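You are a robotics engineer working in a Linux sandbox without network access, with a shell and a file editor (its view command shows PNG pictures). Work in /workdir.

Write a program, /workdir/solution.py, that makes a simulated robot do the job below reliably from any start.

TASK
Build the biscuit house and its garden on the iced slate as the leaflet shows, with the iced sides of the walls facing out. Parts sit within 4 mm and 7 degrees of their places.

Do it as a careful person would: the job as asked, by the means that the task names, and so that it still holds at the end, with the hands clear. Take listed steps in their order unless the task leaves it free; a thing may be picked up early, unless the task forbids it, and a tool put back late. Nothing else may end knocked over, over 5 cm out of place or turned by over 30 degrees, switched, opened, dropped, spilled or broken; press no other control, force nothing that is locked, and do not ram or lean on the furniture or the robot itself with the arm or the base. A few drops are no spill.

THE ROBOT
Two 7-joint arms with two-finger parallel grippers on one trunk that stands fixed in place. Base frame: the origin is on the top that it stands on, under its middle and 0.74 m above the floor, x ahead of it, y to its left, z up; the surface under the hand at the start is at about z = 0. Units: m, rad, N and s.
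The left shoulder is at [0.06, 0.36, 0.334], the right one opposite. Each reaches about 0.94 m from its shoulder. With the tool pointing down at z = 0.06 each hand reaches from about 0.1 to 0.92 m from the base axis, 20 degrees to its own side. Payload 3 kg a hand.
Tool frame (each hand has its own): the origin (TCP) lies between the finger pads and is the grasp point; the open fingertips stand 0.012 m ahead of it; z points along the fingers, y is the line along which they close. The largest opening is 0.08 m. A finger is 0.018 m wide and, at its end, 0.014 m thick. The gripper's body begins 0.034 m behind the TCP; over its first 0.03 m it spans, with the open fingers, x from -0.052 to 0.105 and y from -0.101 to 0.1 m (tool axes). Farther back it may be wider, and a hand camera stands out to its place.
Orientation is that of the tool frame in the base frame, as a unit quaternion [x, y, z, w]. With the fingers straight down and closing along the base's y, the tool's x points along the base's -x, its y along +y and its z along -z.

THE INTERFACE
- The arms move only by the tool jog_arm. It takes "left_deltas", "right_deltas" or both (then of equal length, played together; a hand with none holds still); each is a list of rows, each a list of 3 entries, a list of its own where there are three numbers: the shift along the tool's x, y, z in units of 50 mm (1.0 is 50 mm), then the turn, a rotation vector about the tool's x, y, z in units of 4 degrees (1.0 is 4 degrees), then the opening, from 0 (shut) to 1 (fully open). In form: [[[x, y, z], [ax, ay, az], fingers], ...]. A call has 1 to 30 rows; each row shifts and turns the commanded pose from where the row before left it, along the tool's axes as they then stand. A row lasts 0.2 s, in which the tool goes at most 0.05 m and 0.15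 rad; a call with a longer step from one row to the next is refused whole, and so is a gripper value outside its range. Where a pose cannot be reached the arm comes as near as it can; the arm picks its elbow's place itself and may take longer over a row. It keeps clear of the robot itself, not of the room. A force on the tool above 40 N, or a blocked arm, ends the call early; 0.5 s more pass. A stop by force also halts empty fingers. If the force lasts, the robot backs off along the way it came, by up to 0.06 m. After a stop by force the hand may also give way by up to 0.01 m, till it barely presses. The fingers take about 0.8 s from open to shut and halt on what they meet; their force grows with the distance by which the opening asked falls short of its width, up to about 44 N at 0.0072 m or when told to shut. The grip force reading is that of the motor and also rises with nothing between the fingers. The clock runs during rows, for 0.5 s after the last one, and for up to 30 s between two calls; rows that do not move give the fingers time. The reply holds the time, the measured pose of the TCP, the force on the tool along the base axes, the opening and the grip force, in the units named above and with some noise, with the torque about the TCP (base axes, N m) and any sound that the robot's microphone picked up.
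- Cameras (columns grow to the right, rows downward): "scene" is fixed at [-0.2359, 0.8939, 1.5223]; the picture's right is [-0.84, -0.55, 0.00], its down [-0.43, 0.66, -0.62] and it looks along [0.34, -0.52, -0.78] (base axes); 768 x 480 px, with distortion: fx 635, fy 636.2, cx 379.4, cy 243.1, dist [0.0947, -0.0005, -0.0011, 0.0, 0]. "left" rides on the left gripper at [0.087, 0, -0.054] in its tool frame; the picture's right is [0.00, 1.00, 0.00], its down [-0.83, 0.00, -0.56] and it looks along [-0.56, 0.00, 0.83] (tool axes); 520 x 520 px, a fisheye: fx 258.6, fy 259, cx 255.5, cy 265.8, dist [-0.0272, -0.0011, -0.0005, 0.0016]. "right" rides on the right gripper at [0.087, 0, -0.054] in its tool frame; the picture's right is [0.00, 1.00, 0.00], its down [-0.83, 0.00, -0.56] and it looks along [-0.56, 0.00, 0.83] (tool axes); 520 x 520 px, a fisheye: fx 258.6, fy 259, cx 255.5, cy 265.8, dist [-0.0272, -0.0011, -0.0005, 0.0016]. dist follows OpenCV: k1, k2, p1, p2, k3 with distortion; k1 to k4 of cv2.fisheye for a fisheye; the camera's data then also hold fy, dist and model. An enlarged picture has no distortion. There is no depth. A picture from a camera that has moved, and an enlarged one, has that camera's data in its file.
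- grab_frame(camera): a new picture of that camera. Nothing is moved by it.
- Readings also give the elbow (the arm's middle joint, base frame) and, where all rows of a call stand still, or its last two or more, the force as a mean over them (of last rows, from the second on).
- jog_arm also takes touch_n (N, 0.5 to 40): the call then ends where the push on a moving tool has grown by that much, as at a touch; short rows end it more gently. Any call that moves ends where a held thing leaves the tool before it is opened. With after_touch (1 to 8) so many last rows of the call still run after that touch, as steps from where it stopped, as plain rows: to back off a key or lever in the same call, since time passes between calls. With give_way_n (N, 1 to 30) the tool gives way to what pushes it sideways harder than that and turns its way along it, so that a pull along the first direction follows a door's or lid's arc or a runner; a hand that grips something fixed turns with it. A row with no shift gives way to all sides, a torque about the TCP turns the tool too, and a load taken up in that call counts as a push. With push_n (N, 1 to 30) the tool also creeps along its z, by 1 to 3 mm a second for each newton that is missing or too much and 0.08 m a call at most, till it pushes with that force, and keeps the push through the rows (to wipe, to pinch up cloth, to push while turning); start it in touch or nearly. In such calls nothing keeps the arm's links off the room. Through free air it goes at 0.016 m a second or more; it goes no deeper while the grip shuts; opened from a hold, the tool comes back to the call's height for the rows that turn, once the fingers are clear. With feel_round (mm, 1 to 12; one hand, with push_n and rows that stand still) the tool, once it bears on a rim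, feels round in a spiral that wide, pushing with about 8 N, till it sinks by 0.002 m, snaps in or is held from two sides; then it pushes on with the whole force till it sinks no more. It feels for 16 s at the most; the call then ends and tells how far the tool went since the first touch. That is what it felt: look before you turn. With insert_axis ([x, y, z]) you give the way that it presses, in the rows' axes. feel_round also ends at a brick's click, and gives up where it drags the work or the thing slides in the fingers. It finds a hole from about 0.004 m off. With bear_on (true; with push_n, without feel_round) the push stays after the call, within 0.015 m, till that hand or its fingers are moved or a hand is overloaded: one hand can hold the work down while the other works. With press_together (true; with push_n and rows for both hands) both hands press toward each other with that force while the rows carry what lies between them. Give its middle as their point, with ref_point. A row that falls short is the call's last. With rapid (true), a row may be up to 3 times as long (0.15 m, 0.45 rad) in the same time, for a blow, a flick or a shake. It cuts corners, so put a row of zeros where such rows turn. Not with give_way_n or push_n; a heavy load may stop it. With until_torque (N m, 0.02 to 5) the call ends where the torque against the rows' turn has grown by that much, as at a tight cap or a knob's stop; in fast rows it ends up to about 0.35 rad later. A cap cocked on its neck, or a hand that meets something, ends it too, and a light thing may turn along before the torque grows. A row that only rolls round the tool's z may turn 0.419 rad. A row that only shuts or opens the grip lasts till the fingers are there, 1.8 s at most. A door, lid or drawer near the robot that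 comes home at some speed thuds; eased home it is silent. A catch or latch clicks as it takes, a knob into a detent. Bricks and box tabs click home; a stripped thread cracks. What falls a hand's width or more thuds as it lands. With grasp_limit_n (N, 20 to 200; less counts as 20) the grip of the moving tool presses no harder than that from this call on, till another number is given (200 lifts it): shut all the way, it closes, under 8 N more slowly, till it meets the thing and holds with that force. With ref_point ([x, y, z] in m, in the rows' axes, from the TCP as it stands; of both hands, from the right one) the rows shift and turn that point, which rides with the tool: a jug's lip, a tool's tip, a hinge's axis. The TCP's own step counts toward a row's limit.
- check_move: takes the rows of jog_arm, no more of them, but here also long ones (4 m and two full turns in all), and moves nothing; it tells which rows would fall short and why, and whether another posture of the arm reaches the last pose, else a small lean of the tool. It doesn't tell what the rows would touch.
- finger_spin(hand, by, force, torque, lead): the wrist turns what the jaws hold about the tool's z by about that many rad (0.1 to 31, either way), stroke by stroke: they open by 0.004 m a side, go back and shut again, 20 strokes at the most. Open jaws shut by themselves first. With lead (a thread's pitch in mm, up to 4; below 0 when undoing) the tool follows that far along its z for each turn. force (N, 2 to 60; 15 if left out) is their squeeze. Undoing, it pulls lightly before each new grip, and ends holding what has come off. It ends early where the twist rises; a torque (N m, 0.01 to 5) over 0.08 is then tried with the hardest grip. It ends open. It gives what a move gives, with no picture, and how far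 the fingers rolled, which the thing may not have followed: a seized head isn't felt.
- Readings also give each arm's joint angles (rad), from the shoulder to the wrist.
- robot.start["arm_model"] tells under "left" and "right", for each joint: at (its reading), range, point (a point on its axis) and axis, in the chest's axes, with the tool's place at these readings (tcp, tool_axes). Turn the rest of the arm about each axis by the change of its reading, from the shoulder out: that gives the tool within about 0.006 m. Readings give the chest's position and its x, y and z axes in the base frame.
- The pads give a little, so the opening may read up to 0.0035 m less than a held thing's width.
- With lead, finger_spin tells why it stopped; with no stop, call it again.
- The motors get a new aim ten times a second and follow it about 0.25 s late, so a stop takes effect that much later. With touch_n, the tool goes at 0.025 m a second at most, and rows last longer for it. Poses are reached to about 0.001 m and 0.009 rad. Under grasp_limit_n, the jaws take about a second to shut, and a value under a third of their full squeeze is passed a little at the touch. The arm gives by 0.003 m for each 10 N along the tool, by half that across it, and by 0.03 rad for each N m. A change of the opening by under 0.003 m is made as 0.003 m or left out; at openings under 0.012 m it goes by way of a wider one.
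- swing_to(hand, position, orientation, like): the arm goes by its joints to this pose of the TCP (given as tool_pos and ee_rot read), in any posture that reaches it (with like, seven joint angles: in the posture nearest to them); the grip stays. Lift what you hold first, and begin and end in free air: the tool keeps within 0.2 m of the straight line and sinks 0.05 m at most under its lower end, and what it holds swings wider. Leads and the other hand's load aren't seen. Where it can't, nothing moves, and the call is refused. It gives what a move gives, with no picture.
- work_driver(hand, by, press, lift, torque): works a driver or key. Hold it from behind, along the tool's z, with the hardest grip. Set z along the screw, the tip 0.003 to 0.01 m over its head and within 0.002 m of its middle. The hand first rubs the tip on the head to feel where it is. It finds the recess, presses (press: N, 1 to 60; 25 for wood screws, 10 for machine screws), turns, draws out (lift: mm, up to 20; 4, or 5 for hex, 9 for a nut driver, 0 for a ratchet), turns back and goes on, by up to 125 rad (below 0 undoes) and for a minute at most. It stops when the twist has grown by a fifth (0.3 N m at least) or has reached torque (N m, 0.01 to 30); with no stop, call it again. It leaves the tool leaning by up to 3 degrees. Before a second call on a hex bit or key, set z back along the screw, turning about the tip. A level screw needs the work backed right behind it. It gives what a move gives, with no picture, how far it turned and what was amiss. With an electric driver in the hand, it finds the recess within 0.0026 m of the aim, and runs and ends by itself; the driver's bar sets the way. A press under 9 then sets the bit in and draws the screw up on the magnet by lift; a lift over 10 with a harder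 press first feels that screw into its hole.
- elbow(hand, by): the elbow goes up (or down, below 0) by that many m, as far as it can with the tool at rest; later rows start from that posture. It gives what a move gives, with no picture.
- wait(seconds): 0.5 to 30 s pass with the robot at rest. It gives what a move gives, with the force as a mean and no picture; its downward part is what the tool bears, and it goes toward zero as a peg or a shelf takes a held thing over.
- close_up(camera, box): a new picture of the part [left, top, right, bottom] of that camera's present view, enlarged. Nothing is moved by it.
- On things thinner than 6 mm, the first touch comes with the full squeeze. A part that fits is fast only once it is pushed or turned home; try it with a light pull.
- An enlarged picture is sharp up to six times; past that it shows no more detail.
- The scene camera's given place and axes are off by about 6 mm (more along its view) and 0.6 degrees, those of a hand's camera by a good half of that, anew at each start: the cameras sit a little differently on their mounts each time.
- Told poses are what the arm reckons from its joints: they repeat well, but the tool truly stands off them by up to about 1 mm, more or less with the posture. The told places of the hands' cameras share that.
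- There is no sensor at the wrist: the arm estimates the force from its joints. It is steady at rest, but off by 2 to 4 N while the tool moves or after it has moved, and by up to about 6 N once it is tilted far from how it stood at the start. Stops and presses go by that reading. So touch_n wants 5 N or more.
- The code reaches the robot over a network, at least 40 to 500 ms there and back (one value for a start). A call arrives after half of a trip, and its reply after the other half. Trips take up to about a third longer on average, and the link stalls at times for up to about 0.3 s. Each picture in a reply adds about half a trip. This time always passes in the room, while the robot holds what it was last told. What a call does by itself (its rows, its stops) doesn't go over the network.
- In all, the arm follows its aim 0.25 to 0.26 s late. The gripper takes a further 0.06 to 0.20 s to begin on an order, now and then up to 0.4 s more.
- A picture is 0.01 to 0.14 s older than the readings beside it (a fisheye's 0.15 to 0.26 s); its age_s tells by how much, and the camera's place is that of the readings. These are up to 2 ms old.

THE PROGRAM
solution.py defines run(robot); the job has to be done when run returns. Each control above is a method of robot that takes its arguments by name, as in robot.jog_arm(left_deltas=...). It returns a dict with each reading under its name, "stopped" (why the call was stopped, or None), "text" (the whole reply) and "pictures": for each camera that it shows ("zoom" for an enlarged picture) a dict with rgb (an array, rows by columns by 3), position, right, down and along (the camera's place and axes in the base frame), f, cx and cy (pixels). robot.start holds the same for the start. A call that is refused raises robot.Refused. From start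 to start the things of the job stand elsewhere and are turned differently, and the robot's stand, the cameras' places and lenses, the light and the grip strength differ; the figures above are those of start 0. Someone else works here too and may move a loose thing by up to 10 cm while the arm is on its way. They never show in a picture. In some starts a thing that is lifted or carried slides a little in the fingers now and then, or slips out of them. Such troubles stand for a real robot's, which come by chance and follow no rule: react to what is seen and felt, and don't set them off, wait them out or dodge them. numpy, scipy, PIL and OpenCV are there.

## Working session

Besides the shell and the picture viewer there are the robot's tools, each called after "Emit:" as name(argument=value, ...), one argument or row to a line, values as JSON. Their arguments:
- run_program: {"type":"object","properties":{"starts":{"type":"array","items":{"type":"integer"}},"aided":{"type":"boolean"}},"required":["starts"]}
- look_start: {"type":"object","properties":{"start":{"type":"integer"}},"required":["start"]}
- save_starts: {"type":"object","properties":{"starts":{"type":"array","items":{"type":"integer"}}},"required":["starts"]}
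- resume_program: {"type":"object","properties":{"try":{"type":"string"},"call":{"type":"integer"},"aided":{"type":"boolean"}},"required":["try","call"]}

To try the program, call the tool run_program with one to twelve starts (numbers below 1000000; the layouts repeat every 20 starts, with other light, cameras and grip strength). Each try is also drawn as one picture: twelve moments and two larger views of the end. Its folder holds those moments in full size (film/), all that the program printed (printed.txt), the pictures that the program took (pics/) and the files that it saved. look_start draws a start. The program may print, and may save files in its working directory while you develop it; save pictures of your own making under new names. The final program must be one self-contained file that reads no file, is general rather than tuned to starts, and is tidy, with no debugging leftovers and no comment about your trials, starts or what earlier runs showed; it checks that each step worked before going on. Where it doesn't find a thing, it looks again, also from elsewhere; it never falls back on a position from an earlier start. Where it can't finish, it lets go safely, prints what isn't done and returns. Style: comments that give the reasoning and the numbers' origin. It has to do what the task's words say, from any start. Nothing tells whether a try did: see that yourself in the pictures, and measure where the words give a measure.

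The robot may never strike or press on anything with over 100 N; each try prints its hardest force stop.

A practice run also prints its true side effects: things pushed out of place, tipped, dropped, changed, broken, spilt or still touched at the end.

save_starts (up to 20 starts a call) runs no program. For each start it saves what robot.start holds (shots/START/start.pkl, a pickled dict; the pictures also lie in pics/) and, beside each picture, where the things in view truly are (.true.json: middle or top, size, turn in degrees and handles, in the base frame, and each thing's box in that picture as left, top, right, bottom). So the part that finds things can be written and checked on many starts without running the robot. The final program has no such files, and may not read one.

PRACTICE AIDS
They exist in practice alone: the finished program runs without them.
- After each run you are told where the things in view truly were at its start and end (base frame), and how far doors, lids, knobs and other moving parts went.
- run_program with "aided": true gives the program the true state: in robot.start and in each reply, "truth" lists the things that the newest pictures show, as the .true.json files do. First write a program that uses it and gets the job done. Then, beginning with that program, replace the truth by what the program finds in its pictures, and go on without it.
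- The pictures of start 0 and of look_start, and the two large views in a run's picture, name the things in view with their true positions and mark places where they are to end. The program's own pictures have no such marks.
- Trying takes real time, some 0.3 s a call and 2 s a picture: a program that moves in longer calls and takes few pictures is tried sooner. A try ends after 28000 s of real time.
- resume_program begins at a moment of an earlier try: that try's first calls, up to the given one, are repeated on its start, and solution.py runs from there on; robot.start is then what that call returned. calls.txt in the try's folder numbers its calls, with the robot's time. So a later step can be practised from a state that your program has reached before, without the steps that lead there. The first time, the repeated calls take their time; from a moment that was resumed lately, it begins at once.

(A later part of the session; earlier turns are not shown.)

```bash
cd /workdir; cat src/k_building.py
```

```text
# ---------------------------------------------------------------- building

TOLERANCE = 0.0032, radians(5.5)    # the task's 4 mm and 7 degrees, less what measuring may be off by
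SEATED = 0.003, radians(4)          # a part is let go only this near the end of its way
MENDABLE = 0.008, radians(31)       # a part this near its place is set right without lifting it out
# After a jam the aim is varied by about half the play of a groove, along the slate's axes.
RETRIES = [(0, 0), (0, 0), (0.0007, 0.0007), (-0.0007, -0.0007)]
AWKWARD = 4.5       # the cost of a plan with several clearances near their least
SPARE_MOVES = 24    # for staging, mending and mishaps; more than a good run ever needs


def deviation(kind, pose, goal):
    """How far a part's middle is from where it should be, and by what angle it is turned from that."""
    length = norm(apply(pose, kind.middle) - apply(goal, kind.middle))
    if kind.is_round:
        return length, math.acos(min(1.0, pose[:3, 2] @ goal[:3, 2]))
    return length, min(apart(pose, goal @ turn(angle * Z))[1] for angle in kind.turns)


class Builder:
    def __init__(self, robot):
        by_hand = {}
        for hand in HANDS:
            by_hand[hand] = Arm(hand, robot, by_hand)
        self.arms = list(by_hand.values())
        self.scene = Scene(self.arms)
        self.pilot = Pilot(self.scene)
        self.lookout = Lookout(self.arms, self.pilot)
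        self.steps = leaflet()
        self.places = [place for step in self.steps for place in step]
        self.mishaps = Trouble, robot.Refused
        self.taken_from = None      # for the part in a hand: the arm's postures, its pose and the grasp then
        self.must_review = self.must_survey = False

    def holder(self):
        return next((arm for arm in self.arms if arm.load), None)

    def prepare(self):
        self.lookout.survey(self.places, [view for arm in self.arms for view in self.lookout.calibrate(arm)])

    def build(self):
        """Fills the places in their order. What is built is measured again after a step of several
        parts and before any mending; after a mishap the other parts are looked for anew, too."""
        for _ in range(len(self.places) + SPARE_MOVES):
            try:
                if self.must_review:
                    self.review()
                empty = [place for place in self.places if not place.part]
                if self.must_survey and empty and not self.holder():
                    self.lookout.survey(empty)
                    self.must_survey = False
                place = next((place for place in self.places if not place.is_done), None)
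                if not place:
                    return
                self.fill(place)
                step = next(step for step in self.steps if place in step)
                self.must_review = place.part and (not place.is_done or len(step) > 1 and place is step[-1])
            except self.mishaps as mishap:
                print("Looking again: %s." % mishap)
                note("TROUBLE", mishap)
                self.must_review = self.must_survey = True

    def errors(self, part, place):
        return deviation(part.kind, part.pose, self.scene.slate @ place.pose)

    def plan(self, part, way, failures=()):
        return plan_move(self.scene, self.arms, part, [self.scene.slate @ pose for pose in way], failures)

    def fill(self, place):
        """Makes one move towards filling this place."""
        holder = self.holder()
        parts = [holder.load] if holder else [part for part in self.scene.parts if not part.place]
        parts = [part for part in parts if part.kind is place.kind]
        if holder and (place.part or not parts or len(place.failures) % 2 == 0):
            return self.put_back()      # a second failure calls for a new grasp
        if place.part:
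            return self.mend(place.part, place)
        if not parts:
            raise Trouble("no %s was found" % place.kind.name)
        for part in parts:
            if not holder and is_within(self.errors(part, place), MENDABLE):
                return self.judge(part, place)
        plans = [(plan, part) for part in parts if (plan := self.plan(part, place.way, place.failures))]
        plan, part = min(plans, key=lambda choice: choice[0].cost, default=(None, parts[0]))
        if not holder and (not plan or plan.cost > AWKWARD) and self.ease(part, place, plan):
            return
        if not plan:
            if not holder:
                raise Trouble("no grasp suits the %s" % place.kind.name)
            return self.put_back()
        note("PLAN", part.kind.name, plan.arm.hand, round(plan.cost, 2), show(plan.grasp))
        if holder or self.grip(plan, part):
            place.failures.append((plan.arm, plan.grasp))       # it counts as one until it has worked
            self.carry(plan)
            self.put(plan, place, place.way)
            place.failures.pop()

    def mend(self, part, place):
        """Takes a part that sits a little off, lifts it by 2 mm and sets it right."""
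        way = [raised(place.pose, 0.002)] * 2 + [place.pose]
        plan = self.plan(part, way)
        note("MEND", part.kind.name, np.round(self.errors(part, place), 4), plan and (plan.arm.hand, round(plan.cost, 2), show(plan.grasp)))
        place.mendings += 1 if plan else 2
        if not plan:
            self.judge(part, place)
        elif self.grip(plan, part):
            self.put(plan, place, way)

    def ease(self, part, place, awkward_plan):
        """Prepares a part that no grasp brings to its place, or only an awkward one: it is set down
        elsewhere, a neighbour is taken out of the way, or it is drawn into the open. Tells whether
        one of these was tried."""
        scene = self.scene

        def is_easier():
            plan = self.plan(part, place.way)
            return plan and (not awkward_plan or plan.cost < awkward_plan.cost - 1)

        if not awkward_plan and self.stage(part, is_easier):
            return True
        for neighbour in [p for p in scene.parts if p.kind.is_loose and not p.place and p is not part]:
            if norm(neighbour.middle - part.middle) < 0.15 + part.kind.radius:
                scene.parts.remove(neighbour)
                is_in_the_way = is_easier()
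                scene.parts.append(neighbour)
                if is_in_the_way and self.stage(neighbour, is_easier):
                    return True
        place.drags += 1
        return part.kind in STARS and place.drags <= (3 if awkward_plan else 6) and self.drag(part)

    def stage(self, part, is_helpful):
        """Moves a part to a free spot, upright or as it lies, if there is one where that helps."""
        scene, kind, start = self.scene, part.kind, part.pose
        lowest = apply(start, kind.mesh.points)[:, 2].min()
        stances = [np.eye(4)] * (kind.is_loose or kind in (ROOF, ROLL))
        stances += [turn(a * Z) @ shift(*-start[:3, 3]) @ raised(start, start[2, 3] - lowest)
                    for a in around(6) if kind.is_round and not part.is_upright]
        for spot, stance in itertools.product(scene.free_spots(part)[:4], stances):
            stop = shift(*spot) @ stance
            plan = self.plan(part, [inv(scene.slate) @ raised(stop, height) for height in (0.015, 0.006, 0.001)])
            scene.lay(part, stop)
            helps, part.pose = plan and plan.cost < AWKWARD and is_helpful(), start
            if helps:
                note("STAGE", kind.name, plan.arm.hand, round(plan.cost, 2), np.round(spot, 3), show(plan.grasp))
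                if self.grip(plan, part):
                    self.lift(plan.arm)
                    self.set_down(plan.putting, plan.arm.kinematics.forward(plan.putting[-1])[0][0])
                return True
        return False

    def drag(self, part):
        """Draws a star into the open with one fingertip; tells whether there was a way to try that."""
        plan, step = plan_drag(self.scene, self.arms, part)
        if not plan:
            return False
        note("DRAG", part.kind.name, plan.arm.hand, round(plan.cost, 2), step.round(3), show(part.pose @ plan.grasp))
        arm = plan.arm
        arm.open_wide()
        self.approach(plan, part, raised(part.pose @ plan.grasp, APPROACH))
        tool = part.pose @ plan.grasp
        arm.move(raised(tool, 0.008), pace=SLOW, guard=GUARD)
        arm.move(raised(tool, -0.004), pace=CREEP, guard=GUARD)
        note(" touch", show(inv(shift(*tool[:3, 3])) @ shift(*arm.pose[:3, 3])))
        pressed = raised(arm.pose, -0.0012)     # about 5 N, by the arm's give
        arm.move(pressed, shift(*step) @ pressed, pace=SLOW, guard=3 * GUARD)
        part.pose = shift(*arm.pose[:2, 3] - pressed[:2, 3]) @ part.pose
        arm.move(raised(arm.pose, APPROACH))
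        self.must_survey = True
        return True

    def approach(self, plan, part, tool):
        """Brings the hand to this pose over the part, and measures the part from there."""
        if not self.pilot.visit(plan.arm, plan.taking):
            raise Trouble("the way to the %s is blocked" % part.kind.name)
        if plan.width:
            plan.arm.opening = min(plan.width + 2 * FINGER_ROOM, MAX_GAP)
        plan.arm.move(tool)
        if not self.lookout.confirm(plan.arm, part):
            raise Trouble("the %s is no longer where it was seen" % part.kind.name)

    def grip(self, plan, part):
        """Closes the fingers on the part. Gives False if it lies so differently that the plan is void."""
        arm, planned, name = plan.arm, part.pose, part.kind.name
        self.approach(plan, part, backed_off(part.pose @ plan.grasp, APPROACH))
        tool = part.pose @ plan.grasp
        if not is_within(apart(tool, planned @ plan.grasp), (0.006, radians(6))) \
                or np.isinf(crowding([tool], arm.opening - 0.002, self.scene.solids(without=part), part.solids)):
            return False
        arm.move(backed_off(tool, 0.025))
        arm.settle(backed_off(tool, 0.025), 0.0007)
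        if not arm.move(tool, pace=SLOW, guard=GUARD) and apart(arm.pose, tool)[0] > 0.002:
            arm.move(backed_off(arm.pose, APPROACH))
            raise Trouble("the hand met something on its way to the %s" % name)
        arm.set_fingers(0)
        note(" grip", round(arm.gap, 4), plan.width, show(inv(tool) @ arm.pose))
        if not 0.8 * plan.width - 0.003 < arm.gap < plan.width + 0.004:
            gap = arm.gap
            self.let_go(arm, plan.width + 2 * FINGER_ROOM)
            raise Trouble("the fingers closed to %.0f mm on the %s" % (1000 * gap, name))
        arm.load, arm.grasp, arm.held_gap = part, inv(part.pose) @ arm.pose, arm.gap
        self.taken_from = plan.taking, part.pose, arm.grasp
        self.scene.parts.remove(part)
        if part.place:
            part.place.part, part.place = None, None
        return True

    def lift(self, arm):
        """Draws the part slowly out of its rack, and takes it up to the top of the hand's way down."""
        top = arm.kinematics.forward(self.taken_from[0][0])[0][0]
        if arm.pose[2, 3] < top[2, 3] - 0.025:
            arm.move(raised(arm.pose, 0.02), pace=SLOW)
            arm.move(raised(arm.pose, top[2, 3] - arm.pose[2, 3]))

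    def carry(self, plan):
        self.lift(plan.arm)
        if not self.pilot.visit(plan.arm, plan.putting):
            raise Trouble("the way to the slate is blocked")

    def let_go(self, arm, opening):
        arm.load = None
        arm.set_fingers(max(opening, 0.016))
        arm.move(backed_off(arm.pose, 0.025), pace=SLOW)
        arm.move(backed_off(arm.pose, APPROACH - 0.025))

    def put_back(self):
        """Returns the part in the hand to where it was taken. The hand finds its old pose more exactly
        than a picture tells the grasp, so that only counts where the part has clearly slid."""
        postures, pose, grasp = self.taken_from
        if not is_within(apart(grasp, self.holder().grasp), (0.004, radians(4))):
            grasp = self.holder().grasp
        self.set_down(postures, raised(pose @ grasp, 0.001))

    def set_down(self, postures, tool):
        """Sets the part in the hand down on the bench, or into its rack, at this pose of the tool."""
        arm = self.holder()
        part = arm.load
        note("SET DOWN", part.kind.name)
        if not self.pilot.visit(arm, postures):
            raise Trouble("the way to the bench is blocked")
        arm.move(raised(tool, 0.025))
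        arm.settle(raised(tool, 0.025))
        if not arm.move(tool, pace=CREEP, guard=GUARD) and not part.kind.is_loose:
            arm.feel_in()
        self.scene.lay(part, arm.pose @ inv(arm.grasp))
        self.scene.parts.append(part)
        self.let_go(arm, arm.gap + 2 * RELEASE_ROOM + 0.002)

    def put(self, plan, place, way):
        """Lowers the part in the hand along this way, lets it go at its end and looks at it there."""
        arm, part, scene = plan.arm, plan.arm.load, self.scene
        kind = part.kind
        planned = arm.kinematics.forward(plan.putting[-1])[0][0]

        def tool_at(pose):
            return min((scene.slate @ pose @ turn(angle * Z) @ arm.grasp for angle in kind.turns),
                       key=lambda tool: apart(tool, planned)[1])

        def is_at(pose, limits):
            return is_within(apart(arm.pose, tool_at(pose)), limits)

        self.lookout.post_watcher(arm, Part(kind, scene.slate @ place.pose), np.r_[[arm.joints], plan.putting])
        self.lookout.gauge(arm, is_known=False)
        *upper, hover, mouth, end = way
        if not is_within(apart(tool_at(end), planned), (0.025, radians(20))) \
                or np.isinf(crowding([backed_off(tool_at(end), 0.002)], arm.gap + 0.002, scene.solids())):
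            raise Trouble("the %s has shifted in the fingers" % kind.name)
        if arm.pose[2, 3] > tool_at(way[0])[2, 3] + 0.02 and not arm.move(backed_off(tool_at(way[0]), 0.015)):
            raise Trouble("the way down to the slate is blocked")
        for pose in upper:
            arm.move(tool_at(pose), pace=SLOW, guard=GUARD)
        for offset in RETRIES:
            for _ in range(3):
                arm.move(tool_at(hover), pace=SLOW, guard=GUARD)
                views = self.lookout.gauge(arm)
                if is_at(hover, (0.002, radians(2))):
                    break
            aim = shift(*offset) @ self.stick_offset(place, views)
            arm.move(tool_at(aim @ mouth), pace=SLOW, guard=GUARD)
            arm.settle(tool_at(aim @ mouth))
            entered = aim @ blend(mouth, end, min(1, 0.010 / apart(mouth, end)[0]))
            arm.move(tool_at(entered), tool_at(end), pace=CREEP, guard=GUARD)
            if place.is_slot and arm.pose[2, 3] > tool_at(end)[2, 3] + 0.003:
                arm.feel_in()
            self.lookout.gauge(arm)
            note(" seated", kind.name, show(inv(tool_at(end) @ inv(arm.grasp)) @ part.pose))
            if is_within(deviation(kind, part.pose, scene.slate @ end), SEATED):
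                break
            arm.move(raised(arm.pose, mouth[2, 3] - (inv(scene.slate) @ part.pose)[2, 3]), pace=SLOW)
        else:
            raise Trouble("the %s does not go into its place" % kind.name)
        if not place.is_slot and not is_at(end, (0.001, radians(1.5))):
            arm.move(tool_at(end), pace=CREEP, guard=GUARD)
        part.pose = scene.slate @ place.pose @ inv(end) @ inv(scene.slate) @ arm.pose @ inv(arm.grasp)
        scene.parts.append(part)
        self.let_go(arm, arm.gap + 2 * RELEASE_ROOM + 0.002)
        if not self.lookout.inspect(arm, part, place):
            raise Trouble("the %s did not stay in its place" % kind.name)
        self.judge(part, place)

    def stick_offset(self, place, views):
        """For a part of the tree: how far the stick's top leans off the socket, in the slate's frame."""
        stick = self.scene.trunk()
        if not (stick and place.is_in_tree):
            return np.eye(4)
        solids = self.scene.part_solids(stick) + self.holder().load.solids + SLATE_SOLIDS.at(self.scene.slate)
        upright = self.scene.slate @ shift(*SOCKET, SEAT)
        pose, agreed = refine(STICK, upright, views, [0.0003, 0.0003, 0.0003, 0.03, 0.03, 1e-6], solids,
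                              frame=upright @ shift(z=0.006))
        keep("stick", STICK, pose, views, solids)
        top = apply(inv(upright) @ pose, (STICK_TOP - SEAT) * Z)
        note(" stick", round(agreed, 2), (1000 * top).round(1))
        return shift(*top[:2])

    def judge(self, part, place):
        """Counts a place as done if its part sits well, or if it sits near and mending has been tried enough."""
        errors = self.errors(part, place)
        place.part, part.place = (part, place) if is_within(errors, MENDABLE) else (None, None)
        place.is_done = is_within(errors, MENDABLE if place.mendings > 1 else TOLERANCE)
        note(" JUDGE", part.kind.name, show(inv(self.scene.slate @ place.pose) @ part.pose), np.round(errors, 4), place.is_done)

    def review(self):
        """Measures all that is built from several sides, and opens the places again where it is amiss.
        Walls under a roof and the lower parts of the tree can't be seen, but they can't have been
        moved either."""
        if self.holder():
            self.pilot.go(self.holder(), PARKING[0])
        views = self.lookout.slate_views()
        built = [place for place in self.places if place.part]
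        for i, place in enumerate(built):
            if any(p.is_in_tree and place.is_in_tree or (p.kind, place.kind) == (ROOF, WALL) for p in built[i + 1:]):
                continue
            if self.lookout.remeasure(place.part, place, views):
                self.judge(place.part, place)
            else:
                self.scene.parts.remove(place.part)
                place.part, place.is_done, self.must_survey = None, False, True
        self.must_review = False

    def finish(self):
        """Lets go of what is still held, takes the hands away and tells what is amiss."""
        try:
            if self.holder():
                self.put_back()
            for arm in self.arms:
                self.pilot.go(arm, PARKING[0])
        except self.mishaps as mishap:
            print("While clearing away: %s." % mishap)
        for place in self.places:
            if not place.part:
                print("Not done: the %s is not in its place." % place.kind.name)
            elif not is_within(errors := self.errors(place.part, place), TOLERANCE):
                print("In doubt: the %s seems %.1f mm and %.0f degrees off."
                      % (place.kind.name, 1000 * errors[0], math.degrees(errors[1])))


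def run(robot):
    builder = Builder(robot)
    try:
        builder.prepare()
        builder.build()
    except builder.mishaps as mishap:
        print("Stopped: %s." % mishap)
    builder.finish()
```

```bash
cd /workdir; cat src/g_parts.py src/i_grasps.py
```

```text
# ---------------------------------------------------------------- measuring a part

def outline(kind, pose, view):
    """Points, tangents and outward directions of the part's outline in this view, in its own frame."""
    mesh = kind.mesh
    sight = apply(inv(pose), view.position) - mesh.points
    rim = ((mesh.normals_a * sight).sum(1) > 0) != ((mesh.normals_b * sight).sum(1) > 0)
    return mesh.points[rim], mesh.tangents[rim], (mesh.normals_a + mesh.normals_b)[rim]


def silhouette(kind, pose, view):
    mask = np.zeros(view.rgb.shape[:2], np.uint8)
    corners = view.project(apply(pose, np.concatenate(kind.mesh.faces)))
    corners = np.int32(16 * np.clip(corners, -2000, 2000))
    for face in np.split(corners, np.cumsum([len(f) for f in kind.mesh.faces])[:-1]):
        cv2.fillPoly(mask, [face], 1, shift=4)
    return mask


def match_part(kind, pose, view, reach, solids):
    """Looks for the part's outline within `reach` (m): steps in colour that have its colour inside.
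    On a roof it also looks for the piping: bright lines about 2 mm wide."""
    points, tangents, outward = outline(kind, pose, view)
    rim, R, size = len(points), pose[:3, :3].T, view.pixel_size(apply(pose, kind.middle))
    reach = max(1.5, reach / size)
    layers = [np.float32(view.rgb), view.likeness(kind.colours)]
    if kind is ROOF and unit(view.position - pose[:3, 3]) @ pose[:3, 2] > 0.2:
        points, tangents = np.r_[points, ROOF_PIPING[0]], np.r_[tangents, ROOF_PIPING[1]]
        outward = np.r_[outward, np.cross(ROOF_PIPING[1], Z)]
        fine, broad = (cv2.GaussianBlur(layers[0][..., 2], (0, 0), max(0.5, 0.0005 / size) * k) for k in (1, 3))
        layers.append(fine - broad)
    pixels, normals, offsets, values = profiles(view, np.dstack(layers), apply(pose, points), tangents @ R,
                                                outward @ R, reach)
    own = cv2.blur(values[..., 3], (3, 1))
    inside, outside = np.roll(own, 5, 1), np.roll(own, -5, 1)
    strength = norm(slope(values[..., :3]), axis=2) * inside * (1 - 0.8 * outside) / 2
    strength[rim:] = values[rim:, :, -1] / 3
    seen = view.sees(apply(pose, points), solids)
    seen[:rim] &= sample(silhouette(kind, pose, view), pixels + 2 * normals)[:rim] == 0
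    return Matches(view, pose, points[seen], pixels[seen], normals[seen], offsets, strength[seen], reach)


def refine(kind, pose, views, spreads, solids, frame=None):
    """Fits the part's outline in all views; gives its pose and how well they agree with it.
    `spreads` are the shifts and turns to be expected in `frame` (by default at the part's middle)."""
    frame = pose @ shift(*kind.middle) if frame is None else frame
    in_frame, spreads = inv(frame) @ pose, np.array(spreads)
    six = best_guess([match_part(kind, pose, view, 0.007, solids) for view in views],
                     lambda six: [frame @ nudge(six) @ in_frame] * len(views), spreads)
    for reach in (0.002, 0.0013, 0.001):
        matches = [match_part(kind, frame @ nudge(six) @ in_frame, view, reach, solids) for view in views]
        six = solve(lambda six: np.concatenate([softened(m.misses(frame @ nudge(six) @ in_frame)) for m in matches]),
                    spreads, six)
    pose = frame @ nudge(six) @ in_frame
    return pose, agreement(matches, pose)


def search(kind, poses, shifts, views, solids):
    """Tries each pose at each shift. Gives the best score and pose; a score of 1 means the part's
    colour all along the inside of its outline and nowhere outside."""
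    scores, counts = np.zeros((len(poses), len(shifts))), np.zeros((len(poses), 1))
    for view in views:
        middle = apply(poses[0], kind.middle)
        size = view.pixel_size(middle)
        image = cv2.GaussianBlur(view.likeness(kind.colours), (0, 0), max(0.7, 0.001 / size))
        moves = (view.project(middle + shifts) - view.project(middle))[:, None]
        for i, pose in enumerate(poses):
            edge = outline(kind, pose, view)
            points, tangents, outward = (a[::len(a) // 50 + 1] @ pose[:3, :3].T for a in edge)
            pixels, normals = edge_normals(view, points + pose[:3, 3], tangents, outward)
            seen = view.is_open(pixels) & ~solids.hide(view.position, points + pose[:3, 3])
            pixels, across = pixels[seen] + moves, max(1.5, 0.002 / size) * normals[seen]
            scores[i] += (sample(image, pixels - across) - sample(image, pixels + across)).sum(1)
            counts[i] += seen.sum()
    scores /= np.maximum(counts, 20)
    i, j = np.unravel_index(scores.argmax(), scores.shape)
    return scores[i, j], shift(*shifts[j]) @ poses[i]


def lattice(*axes):
    return np.stack(np.meshgrid(*axes), -1).reshape(-1, 3)


def disc(middle, radius):
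    return middle + radius * np.array([X, Y, -X, -Y])


def steps(half, step):
    return np.arange(-half, half + step / 2, step)


def quality(kind, pose, agreed, views, solids):
    """0.4 to 0.7 for a part where it is, under 0.3 for any other fit."""
    return agreed * search(kind, [pose], np.zeros((1, 3)), views, solids)[0]


# ---------------------------------------------------------------- finding things on the bench

def evidence(views, colours, height, known=()):
    """How well all views agree that these colours lie at this height over each spot of the bench.
    A view counts by the number of its pixels there, and not where it shows a known part."""
    total = weights = 0.0
    for view in views:
        unexplained = 1 - sum((silhouette(part.kind, part.pose, view) for part in known), np.uint8(0)).clip(0, 1)
        image = np.dstack(np.broadcast_arrays(view.likeness(colours), np.float32(unexplained)))
        values, seen = from_above(view, image, height)
        weight = seen * values[..., 1] * (view.lens.focal[0] / ((BENCH - view.position) ** 2).sum(2)) ** 2
        total, weights = total + weight * np.log(0.15 + 0.85 * values[..., 0]), weights + weight
    return np.where(weights > 1, (np.exp(total / np.maximum(weights, 1)) - 0.15) / 0.85, 0)


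def likely_spots(kind, image, area, count):
    """The poses at which the part's footprint fits that evidence best."""
    def pattern(x, y):
        distance = kind.solids.distance(np.dstack([x, y, 0 * x + kind.slice]))
        inside, ring = distance < 0.0005, (distance > 0.004) & (distance < 0.010)
        return inside / inside.sum() - ring / ring.sum()

    turns = [0.0] if len(kind.turns) > 2 else np.radians(np.arange(0, 180, 4))
    scores, yaws = match_pattern(image, pattern, turns, kind.radius + 0.012)
    scores[~area], spots = 0, []
    while len(spots) < count and scores.max() > 0.1:
        spots.append(best_spot(scores, yaws))
        scores[kind.solids.at(spots[-1]).distance(BENCH + kind.slice * Z) < 0.012] = 0
    return spots


def slightly_turned(kind, pose):
    degrees = [0] if kind.is_round else [0, -15, 15, 30] if kind in STARS else [0, -3, 3, -6, 6]
    return [pose @ turn(radians(angle) * Z) for angle in degrees]


def stances_at(kind, spot, at_step):
    """The ways the part may rest at a spot, as lists of poses: upright first; then, for a loose
    part, lying on its side or (a star) leaning on a board's edge."""
    upright = slightly_turned(kind, raised(spot, kind.rest))
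    if not kind.is_loose or kind in STARS and not at_step:
        return [upright]
    if kind.is_round:
        lying = shift(z=kind.mesh.points[:, 0].max()) @ ALONG_X @ shift(*-kind.middle)
        return [upright, [spot @ turn(yaw * Z) @ lying for yaw in around(12)]]
    leaning = [spot @ turn(a * Z) @ shift(z=0.005) @ turn(0.35 * Y) @ turn(-a * Z) for a in around(6)]
    return [upright, [pose for lean in leaning for pose in slightly_turned(kind, lean)]]


def examine(kind, stances, views, solids):
    """The best fit of this kind of part near any of these stances, as (quality, pose)."""
    middle = apply(stances[0][0], kind.slice * Z)
    views = sorted((v for v in views if v.sees(middle[None])[0]), key=lambda v: v.pixel_size(middle))[:5]
    solids = solids.near(middle, 0.15)
    shifts = lattice(steps(0.009, 0.003), steps(0.009, 0.003), [0])
    best = 0.0, stances[0][0]
    for rank, poses in enumerate(stances if views else []):
        score, pose = search(kind, poses, shifts, views, solids + kind.rack.at(poses[0]))
        for _ in range(0 if kind.is_loose else 2):      # a long part's spot may be far off along it
            score, pose = search(kind, slightly_turned(kind, pose), shifts, views, solids + kind.rack.at(pose))
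        if score > max(0.12, 0.8 * best[0]):
            lift, tilt = (0.0005, 0.02) if pose[2, 2] > 0.999 else (0.005, 0.2)
            pose, agreed = refine(kind, pose, views, [0.005, 0.005, lift, tilt, tilt, 0.1], solids + kind.rack.at(pose))
            rating = quality(kind, pose, agreed, views, solids + kind.rack.at(pose)) * (0.9 if rank else 1)
            best = max(best, (rating, pose), key=lambda fit: fit[0])
    return best


def decoration(part, views, solids):
    """The shares of icing and of red on a biscuit's front (first row) and back."""
    x, z = np.meshgrid(steps(0.03, 0.001), np.arange(0.014, 0.046, 0.001))
    shares = []
    for side in (-1, 1):
        points = apply(part.pose, np.c_[x.ravel(), np.full(x.size, side * 0.004), z.ravel()])
        totals = np.array([0, 0, 100.0])
        for view in views:
            facing = unit(view.position - part.middle) @ part.pose[:3, 1] * side
            if facing > 0.15:
                pixels = view.project(points[view.sees(points, solids)])
                weight = facing * (0.001 / view.pixel_size(part.middle)) ** 2
                totals += weight * np.array([sample(view.likeness("sugar"), pixels).sum(),
                                             sample(view.likeness("red"), pixels).sum(), len(pixels)])
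        shares.append(totals[:2] / totals[2])
    return np.array(shares)


def find_boards(views):
    """The two boards that the parts come on, by their paler wood."""
    def pattern(x, y):
        inside = within(x, y, BOARD_HALF) & ~within(x, y, BOARD_HALF, -0.015)
        band = within(x, y, BOARD_HALF, 0.015) & ~within(x, y, BOARD_HALF)
        return inside / inside.sum() - band / band.sum()

    paler = evidence(views, "board", BOARD_TOP) - evidence(views, "table", BOARD_TOP)
    scores, yaws = match_pattern(paler, pattern, np.radians(np.arange(0, 180, 1.5)), 0.215)
    return [best_spot(np.where(side * BENCH[..., 1] > 0, scores, -1), yaws) for side in (1, -1)]


def find_table_edges(views, boards):
    """The y at which the table's wood ends, going outwards from the left and from the right board."""
    xs, ys = BENCH[:, 0, 0], BENCH[0, :, 1]
    is_wood = np.median(evidence(views, "table board wafer biscuit", 0.0)[(0.15 < xs) & (xs < 0.5)], 0) > 0.25
    return [side * np.min(side * ys[~is_wood & (side * (ys - board[1, 3]) > BOARD_HALF[1] + 0.03)], initial=0.66)
            for side, board in zip((1, -1), boards)]


# ---------------------------------------------------------------- what stands where

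class Part:
    def __init__(self, kind, pose):
        self.kind, self.pose = kind, pose
        self.place = None       # set once it sits at its place on the slate

    @property
    def middle(self):
        return apply(self.pose, self.kind.middle)

    @property
    def solids(self):
        return self.kind.solids.at(self.pose)

    @property
    def is_upright(self):
        return self.pose[2, 2] > math.cos(radians(4))

    def rest_at(self, pose, floor):
        """Takes a measured pose. A tilt of a few degrees is noise or play in a rack, and so are a few
        millimetres between it and the floor. A round part's own turn means nothing: one that lies
        gets a level y axis, to be gripped along it."""
        self.pose = pose
        if self.is_upright:
            self.pose = planar(*self.middle, yaw_of(pose)) @ shift(*-self.kind.middle)
        elif self.kind.is_round:
            self.pose = pose @ turn(math.atan2(pose[2, 1], pose[2, 0]) * Z)
        over = apply(self.pose, self.kind.mesh.points)[:, 2].min() - floor
        for height in (0.0, self.kind.rest):
            if abs(over - height) < 0.003:
                self.pose = raised(self.pose, height - over)
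                break


def furniture(far, right):
    """The fixed things round the bench, measured from the boards' far edge and the table's right one."""
    return union([
        box((-1, 1), (-1, -0.009), (0, 0.109)), box((-1, 1), (-1, -0.07), (0, 0.28)),     # counter, things on it
        box((0.20, 1), (-1, 0.17), (0, 2)),                                               # wall
        box((0, 1), (-1, 0), (0.54, 2)), box((0.06, 1), (-1, -0.05), (0.42, 2)),          # shelves, brackets
        box((0.045, 0.25), (0.10, 0.32), (0, 0.045)),                                     # cloth
        box((0.010, 0.25), (0.32, 0.62), (0, 0.085)),                                     # basket
        box((0, 0.1), (0.62, 1.07), (0, 0.305)).at(shift(0.035) @ turn(radians(31) * Y))  # leaflet
    ]).at(shift(far, right))


class Scene:
    """All that is known to stand on and round the bench."""

    def __init__(self, arms):
        self.columns = MAST + union(post(0.085, (0, 0.4)).at(shift(*arm.kinematics.shoulder[:2])) for arm in arms)
        self.slate, self.boards, self.racks, self.parts = None, [], Solids(), []
        self.area = np.ones(BENCH.shape[:2], bool)
        # Until the bench has been seen, the hands stay high and away from its far side and its right.
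        self.room = union([box((0, 1.2), 1.2, (-0.1, 0.13)), box((0.58, 1.2), 1.2, (0, 0.27)),
                           box(1.2, (-1.2, -0.54), (0, 0.28)), box((0.65, 1.2), (-1.2, -0.30), (0, 2)),
                           box((0.45, 1.2), (-1.2, -0.50), (0.54, 2))])

    def read_bench(self, views):
        self.boards = find_boards(views)
        left, right = find_table_edges(views, self.boards)
        self.room = furniture(max(board[0, 3] for board in self.boards) + BOARD_HALF[0], right)
        self.area = ((self.room + self.columns).distance(BENCH + 0.02 * Z) > 0) & (BENCH[..., 1] < left)
        self.room += box(1.2, 1.2, (-0.1, 0))

    def set_slate(self, pose):
        """What is built moves with the slate."""
        for part in self.parts:
            if part.place:
                part.pose = pose @ inv(self.slate) @ part.pose
        self.slate = pose

    def solids(self, without=None):
        """Everything but the part in a hand and the one given."""
        return union([self.room, self.racks] + [box(*BOARD_HALF, (0, BOARD_TOP)).at(b) for b in self.boards]
                     + ([] if self.slate is None else [SLATE_SOLIDS.at(self.slate)]) + [self.part_solids(without)])

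    def part_solids(self, without=None):
        return union(part.solids for part in self.parts if part is not without)

    def trunk(self):
        """The stick, once it stands in its socket."""
        return next((part for part in self.parts if part.place and part.kind is STICK), None)

    def floor(self, point):
        """The height of table, board or icing under a point."""
        tops = [BOARD_TOP for board in self.boards if within(*apply(inv(board), point)[:2], BOARD_HALF)]
        return max(tops + [ICING_TOP * within(*apply(inv(self.slate), point)[:2], ICING_HALF)])

    def lay(self, part, pose):
        part.rest_at(pose, self.floor(apply(pose, part.kind.middle)))

    def free_spots(self, part):
        """Level spots on the bench with the most room round them, where both hands work at ease."""
        solids, spots = self.solids(without=part), []
        for point in lattice(np.arange(0.27, 0.47, 0.02), np.arange(-0.42, 0.43, 0.02), [0.0]):
            floors = {self.floor(p) for p in disc(point, part.kind.radius + 0.015)}
            point[2] = max(floors)
            low, high = solids.above(point[2] + 0.002).distance(point + np.outer([0.004, 0.06], Z))
            if len(floors) == 1 and point[2] < ICING_TOP and low > part.kind.radius + 0.015:
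                spots.append((min(low, 0.07) + min(high, 0.15), tuple(point)))
        best = []
        for _, point in sorted(spots, reverse=True):
            if all(math.dist(point, other) > 0.07 for other in best):
                best.append(point)
        return best

    def likely_stances(self, kinds, views):
        """Where the colours seen on the bench suggest these parts, as (kind, stances)."""
        maps = {}
        for kind in dict.fromkeys(kinds):
            key = kind.colours, kind.slice + kind.rest + (BOARD_TOP / 2 if kind.is_loose else BOARD_TOP)
            if key not in maps:
                maps[key] = evidence(views, *key, [p for p in self.parts if p.kind.colours == kind.colours])
            # Any dark speck resembles the thin stick, while nothing else is as green as a star.
            count = sum(k.colours == kind.colours for k in kinds) + (15 if kind is STICK else 1 if kind in STARS else 3)
            for spot in likely_spots(kind, maps[key], self.area, count):
                at_step = len({self.floor(p) for p in disc(spot[:3, 3], kind.radius + 0.006)}) > 1
                yield kind, stances_at(kind, raised(spot, self.floor(spot[:3, 3])), at_step)

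    def find(self, kinds, candidates, views, least):
        """Adds as many of these parts as it finds with at least this quality; a kind may come twice.
        The best fits choose first, so that no wall is taken for a piece of a gable, nor a small
        star for a large one."""
        taken = self.part_solids()
        fits = [(*examine(kind, stances, views, taken), kind) for kind, stances in candidates if kind in kinds]
        found, missing = [], list(kinds)
        for rating, pose, kind in sorted(fits, key=lambda fit: -fit[0]):
            part = Part(kind, pose)
            is_new = kind in missing and self.part_solids(self.trunk()).distance(part.middle) > 0.003
            note("fit", kind.name, round(rating, 2), pose[:3, 3].round(4), is_new and rating > least)
            if is_new and rating > least:
                self.lay(part, pose)
                found.append(part)
                missing.remove(kind)
                self.parts.append(part)
                if self.floor(part.middle) == BOARD_TOP and part.is_upright:
                    self.racks += kind.rack.at(part.pose)
        return found

# ---------------------------------------------------------------- choosing a grasp

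APPROACH = 0.06         # the hand looks at a part from so far above its grasp
FINGER_ROOM = 0.005     # between an open pad and the part, on the way to it
RELEASE_ROOM = 0.004    # the same, after letting go


def backed_off(tool, distance):
    """The tool lifted as steeply as it can be without moving along the line on which it closes."""
    return shift(*distance * unit(Z - tool[2, 1] * tool[:3, 1])) @ tool


def fingertip_depth(tool):
    """How far the lowest corner of a fingertip lies under the middle of the pads."""
    return -(PAD_END - PAD_MIDDLE) * tool[2, 2] + 0.009 * abs(tool[2, 0])


def slant_cost(tool):
    return 0.75 * math.acos(np.clip(-tool[2, 2], -1, 1)) ** 2 + 0.5 * tool[2, 1] ** 2


def grasps(part):
    """The tool's poses in the part's frame, each with the width there and a cost for its slant."""
    kind, lies = part.kind, part.pose[2, 2] < 0.7
    floor = apply(part.pose, kind.mesh.points)[:, 2].min()
    for heading, point, width, cost in kind.grips:
        for lean in np.radians(np.arange(-110, 120, 10)) if lies else kind.leans:
            pads = shift(*point) @ tool_down(heading, lean)
            if not lies:    # a slanting fingertip reaches lower by its corner, so the grasp moves up
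                pads = raised(pads, fingertip_depth(pads) - (PAD_END - PAD_MIDDLE))
            pads = part.pose @ pads
            if pads[2, 2] < -0.5 and abs(pads[2, 1]) < 0.3:
                pads = backed_off(pads, max(0, floor + 0.002 - pads[2, 3] + fingertip_depth(pads)))
                yield inv(part.pose) @ pads @ shift(z=-PAD_MIDDLE), width, cost + slant_cost(pads)


def crowding(tools, gap, solids, own=Solids()):
    """What it costs to have the hand at these poses among the solids; infinite if it would touch.
    `own` is the part that lies between the fingers."""
    solids, cost = solids.near(tools[-1][:3, 3], 0.22), 0.0
    for skin, things, least, wanted in ((finger_skin(round(gap, 3)), solids, 0.001, 0.005),
                                        (BODY_SKIN, solids + own, 0.003, 0.015)):
        gaps = np.min([things.distances(apply(tool, skin)).min(1) for tool in tools], 0) - least
        if gaps.min() < 0:
            return np.inf
        cost += shortfall(gaps, wanted).sum()
    return cost


def column(arm, tools, solids):
    """The cost and the postures for going down through these poses from above. On the other arm's
    side of the bench it costs more, since that arm has to make way."""
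    across = max(0.0, -arm.side * tools[-1][1, 3] - 0.1)
    for extra, height in enumerate((TRAVEL_HEIGHT, 0.16)):
        top = raised(tools[0], max(0.03, height - tools[0][2, 3]))
        chain = posture_chain(arm, [top] + tools, solids, arm.other.bodies(PARKING[-1]))
        if chain:
            return chain[0] + 0.5 * extra + across, chain[1]
    return np.inf, None


class Plan:
    """Which arm takes a part how, and its postures, from the top down, at both ends of the move."""

    def __init__(self, cost, arm=None, grasp=None, width=None, taking=None, putting=None):
        self.cost, self.arm, self.grasp, self.width = cost, arm, grasp, width
        self.taking, self.putting = taking, putting


def plan_move(scene, arms, part, way, failures=()):
    """The best plan to take the part and bring it along this way (in the base frame), or None.
    For a part that is in a hand already, only the putting down is planned. An arm's grasp that
    has failed before is chosen less readily."""
    solids, known = scene.solids(without=part) + scene.columns, {}
    fixed = scene.solids() + MAST
    holders = [arm for arm in arms if arm.load is part]

    def once(function, *arguments, key):
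        """Turning a round part at its place leads to the same poses again and again."""
        key = function, key[0], (key[1].round(4) + 0).tobytes()
        if key not in known:
            known[key] = function(*arguments)
        return known[key]

    options = []
    for grasp, width, cost in [(arm.grasp, arm.gap, 0.0) for arm in holders] or grasps(part):
        taking = [backed_off(part.pose @ grasp, distance) for distance in (APPROACH, 0.025, 0)]
        cost += 0 if holders else crowding(taking[1:], width + 2 * FINGER_ROOM, solids, part.solids)
        for spin in [turn(angle * Z) for angle in part.kind.turns] if np.isfinite(cost) else []:
            putting = [pose @ spin @ grasp for pose in way]
            total = cost + slant_cost(putting[-1]) + once(crowding, [backed_off(putting[-1], 0.025)] + putting[1:],
                                                          width + 2 * RELEASE_ROOM, solids, key=(None, putting[-1]))
            options.append((total, grasp, width, taking[::2], [putting[0], putting[-1]]))
    best = Plan(np.inf)
    for basic, grasp, width, taking, putting in sorted(options, key=lambda option: option[0]):
        for arm in holders or arms:
            cost = basic + sum(a is arm and is_within(apart(g, grasp), (0.006, radians(15))) for a, g in failures)
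            if cost + 0.2 < best.cost:      # two postures hardly ever cost less than 0.2
                first = (0.0, None) if holders else once(column, arm, taking, fixed, key=(arm, taking[-1]))
                if cost + first[0] < best.cost:
                    second = once(column, arm, putting, fixed, key=(arm, putting[-1]))
                    if cost + first[0] + second[0] < best.cost:
                        best = Plan(cost + first[0] + second[0], arm, grasp, width, first[1], second[1])
    return best if best.arm else None


def plan_drag(scene, arms, part):
    """For a star that lies where no hand fits round it: a plan to draw it into the open with one
    fingertip on its top, and the shift. The open hand slants so that the rest of it stays clear."""
    solids, fixed = (scene.solids(without=part) + scene.columns).near(part.middle, 0.35), scene.solids() + MAST
    floor, tip = scene.floor(part.middle), finger_skin(MAX_GAP)
    ways = []

    def openness(point):
        """Beyond 0.22 from the arms' columns and 0.11 from other tall things, a hand is free."""
        point = point + 0.06 * Z
        return min(0.22, scene.columns.distance(point)) + min(0.11, fixed.above(0.06).distance(point))

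    for step in [length * level(heading) for heading in around(24) for length in (0.05, 0.10, 0.15)]:
        line = part.middle + np.outer(np.linspace(0, 1, 12), step)
        gaps = solids.above(floor + 0.002).distance(line)
        if gaps.min() >= min(gaps[0], part.kind.radius) and {scene.floor(point) for point in line} == {floor}:
            ways.append((openness(line[-1]) + 0.3 * min(gaps[-1], 0.05) - 0.1 * norm(step), tuple(step)))
    slants = [tool_down(heading, lean) @ turn(tilt * X) for heading in around(36) for lean in np.radians([30, 50])
              for tilt in np.radians([-40, -30, -20, -10, 10, 20, 30, 40])]
    for _, step in sorted((way for way in ways if way[0] > openness(part.middle) + 0.02), reverse=True)[:12]:
        # Pressed ahead of its middle, the star trails behind the fingertip instead of swerving.
        spot = part.middle + 0.4 * part.kind.radius * unit(np.array(step)) + STAR_THICKNESS / 2 * Z
        best = Plan(np.inf)
        for slant in slants:
            corners = apply(slant, tip)
            tool = shift(*spot - corners[corners[:, 2].argmin()]) @ slant
            tools = [raised(tool, APPROACH), tool, shift(*step) @ tool]
            if solids.distance(apply(tool, COARSE_BODY_SKIN)).min() > 0.003:
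                cost = crowding(tools + [blend(*tools[1:], 0.5)], MAX_GAP, solids) + slant_cost(tool)
                for arm in arms if cost < best.cost else []:
                    extra, postures = column(arm, tools, fixed)
                    if cost + extra < best.cost:
                        best = Plan(cost + extra, arm, inv(part.pose) @ tool, taking=postures)
        if best.arm:
            return best, np.array(step)
    return None, None
```

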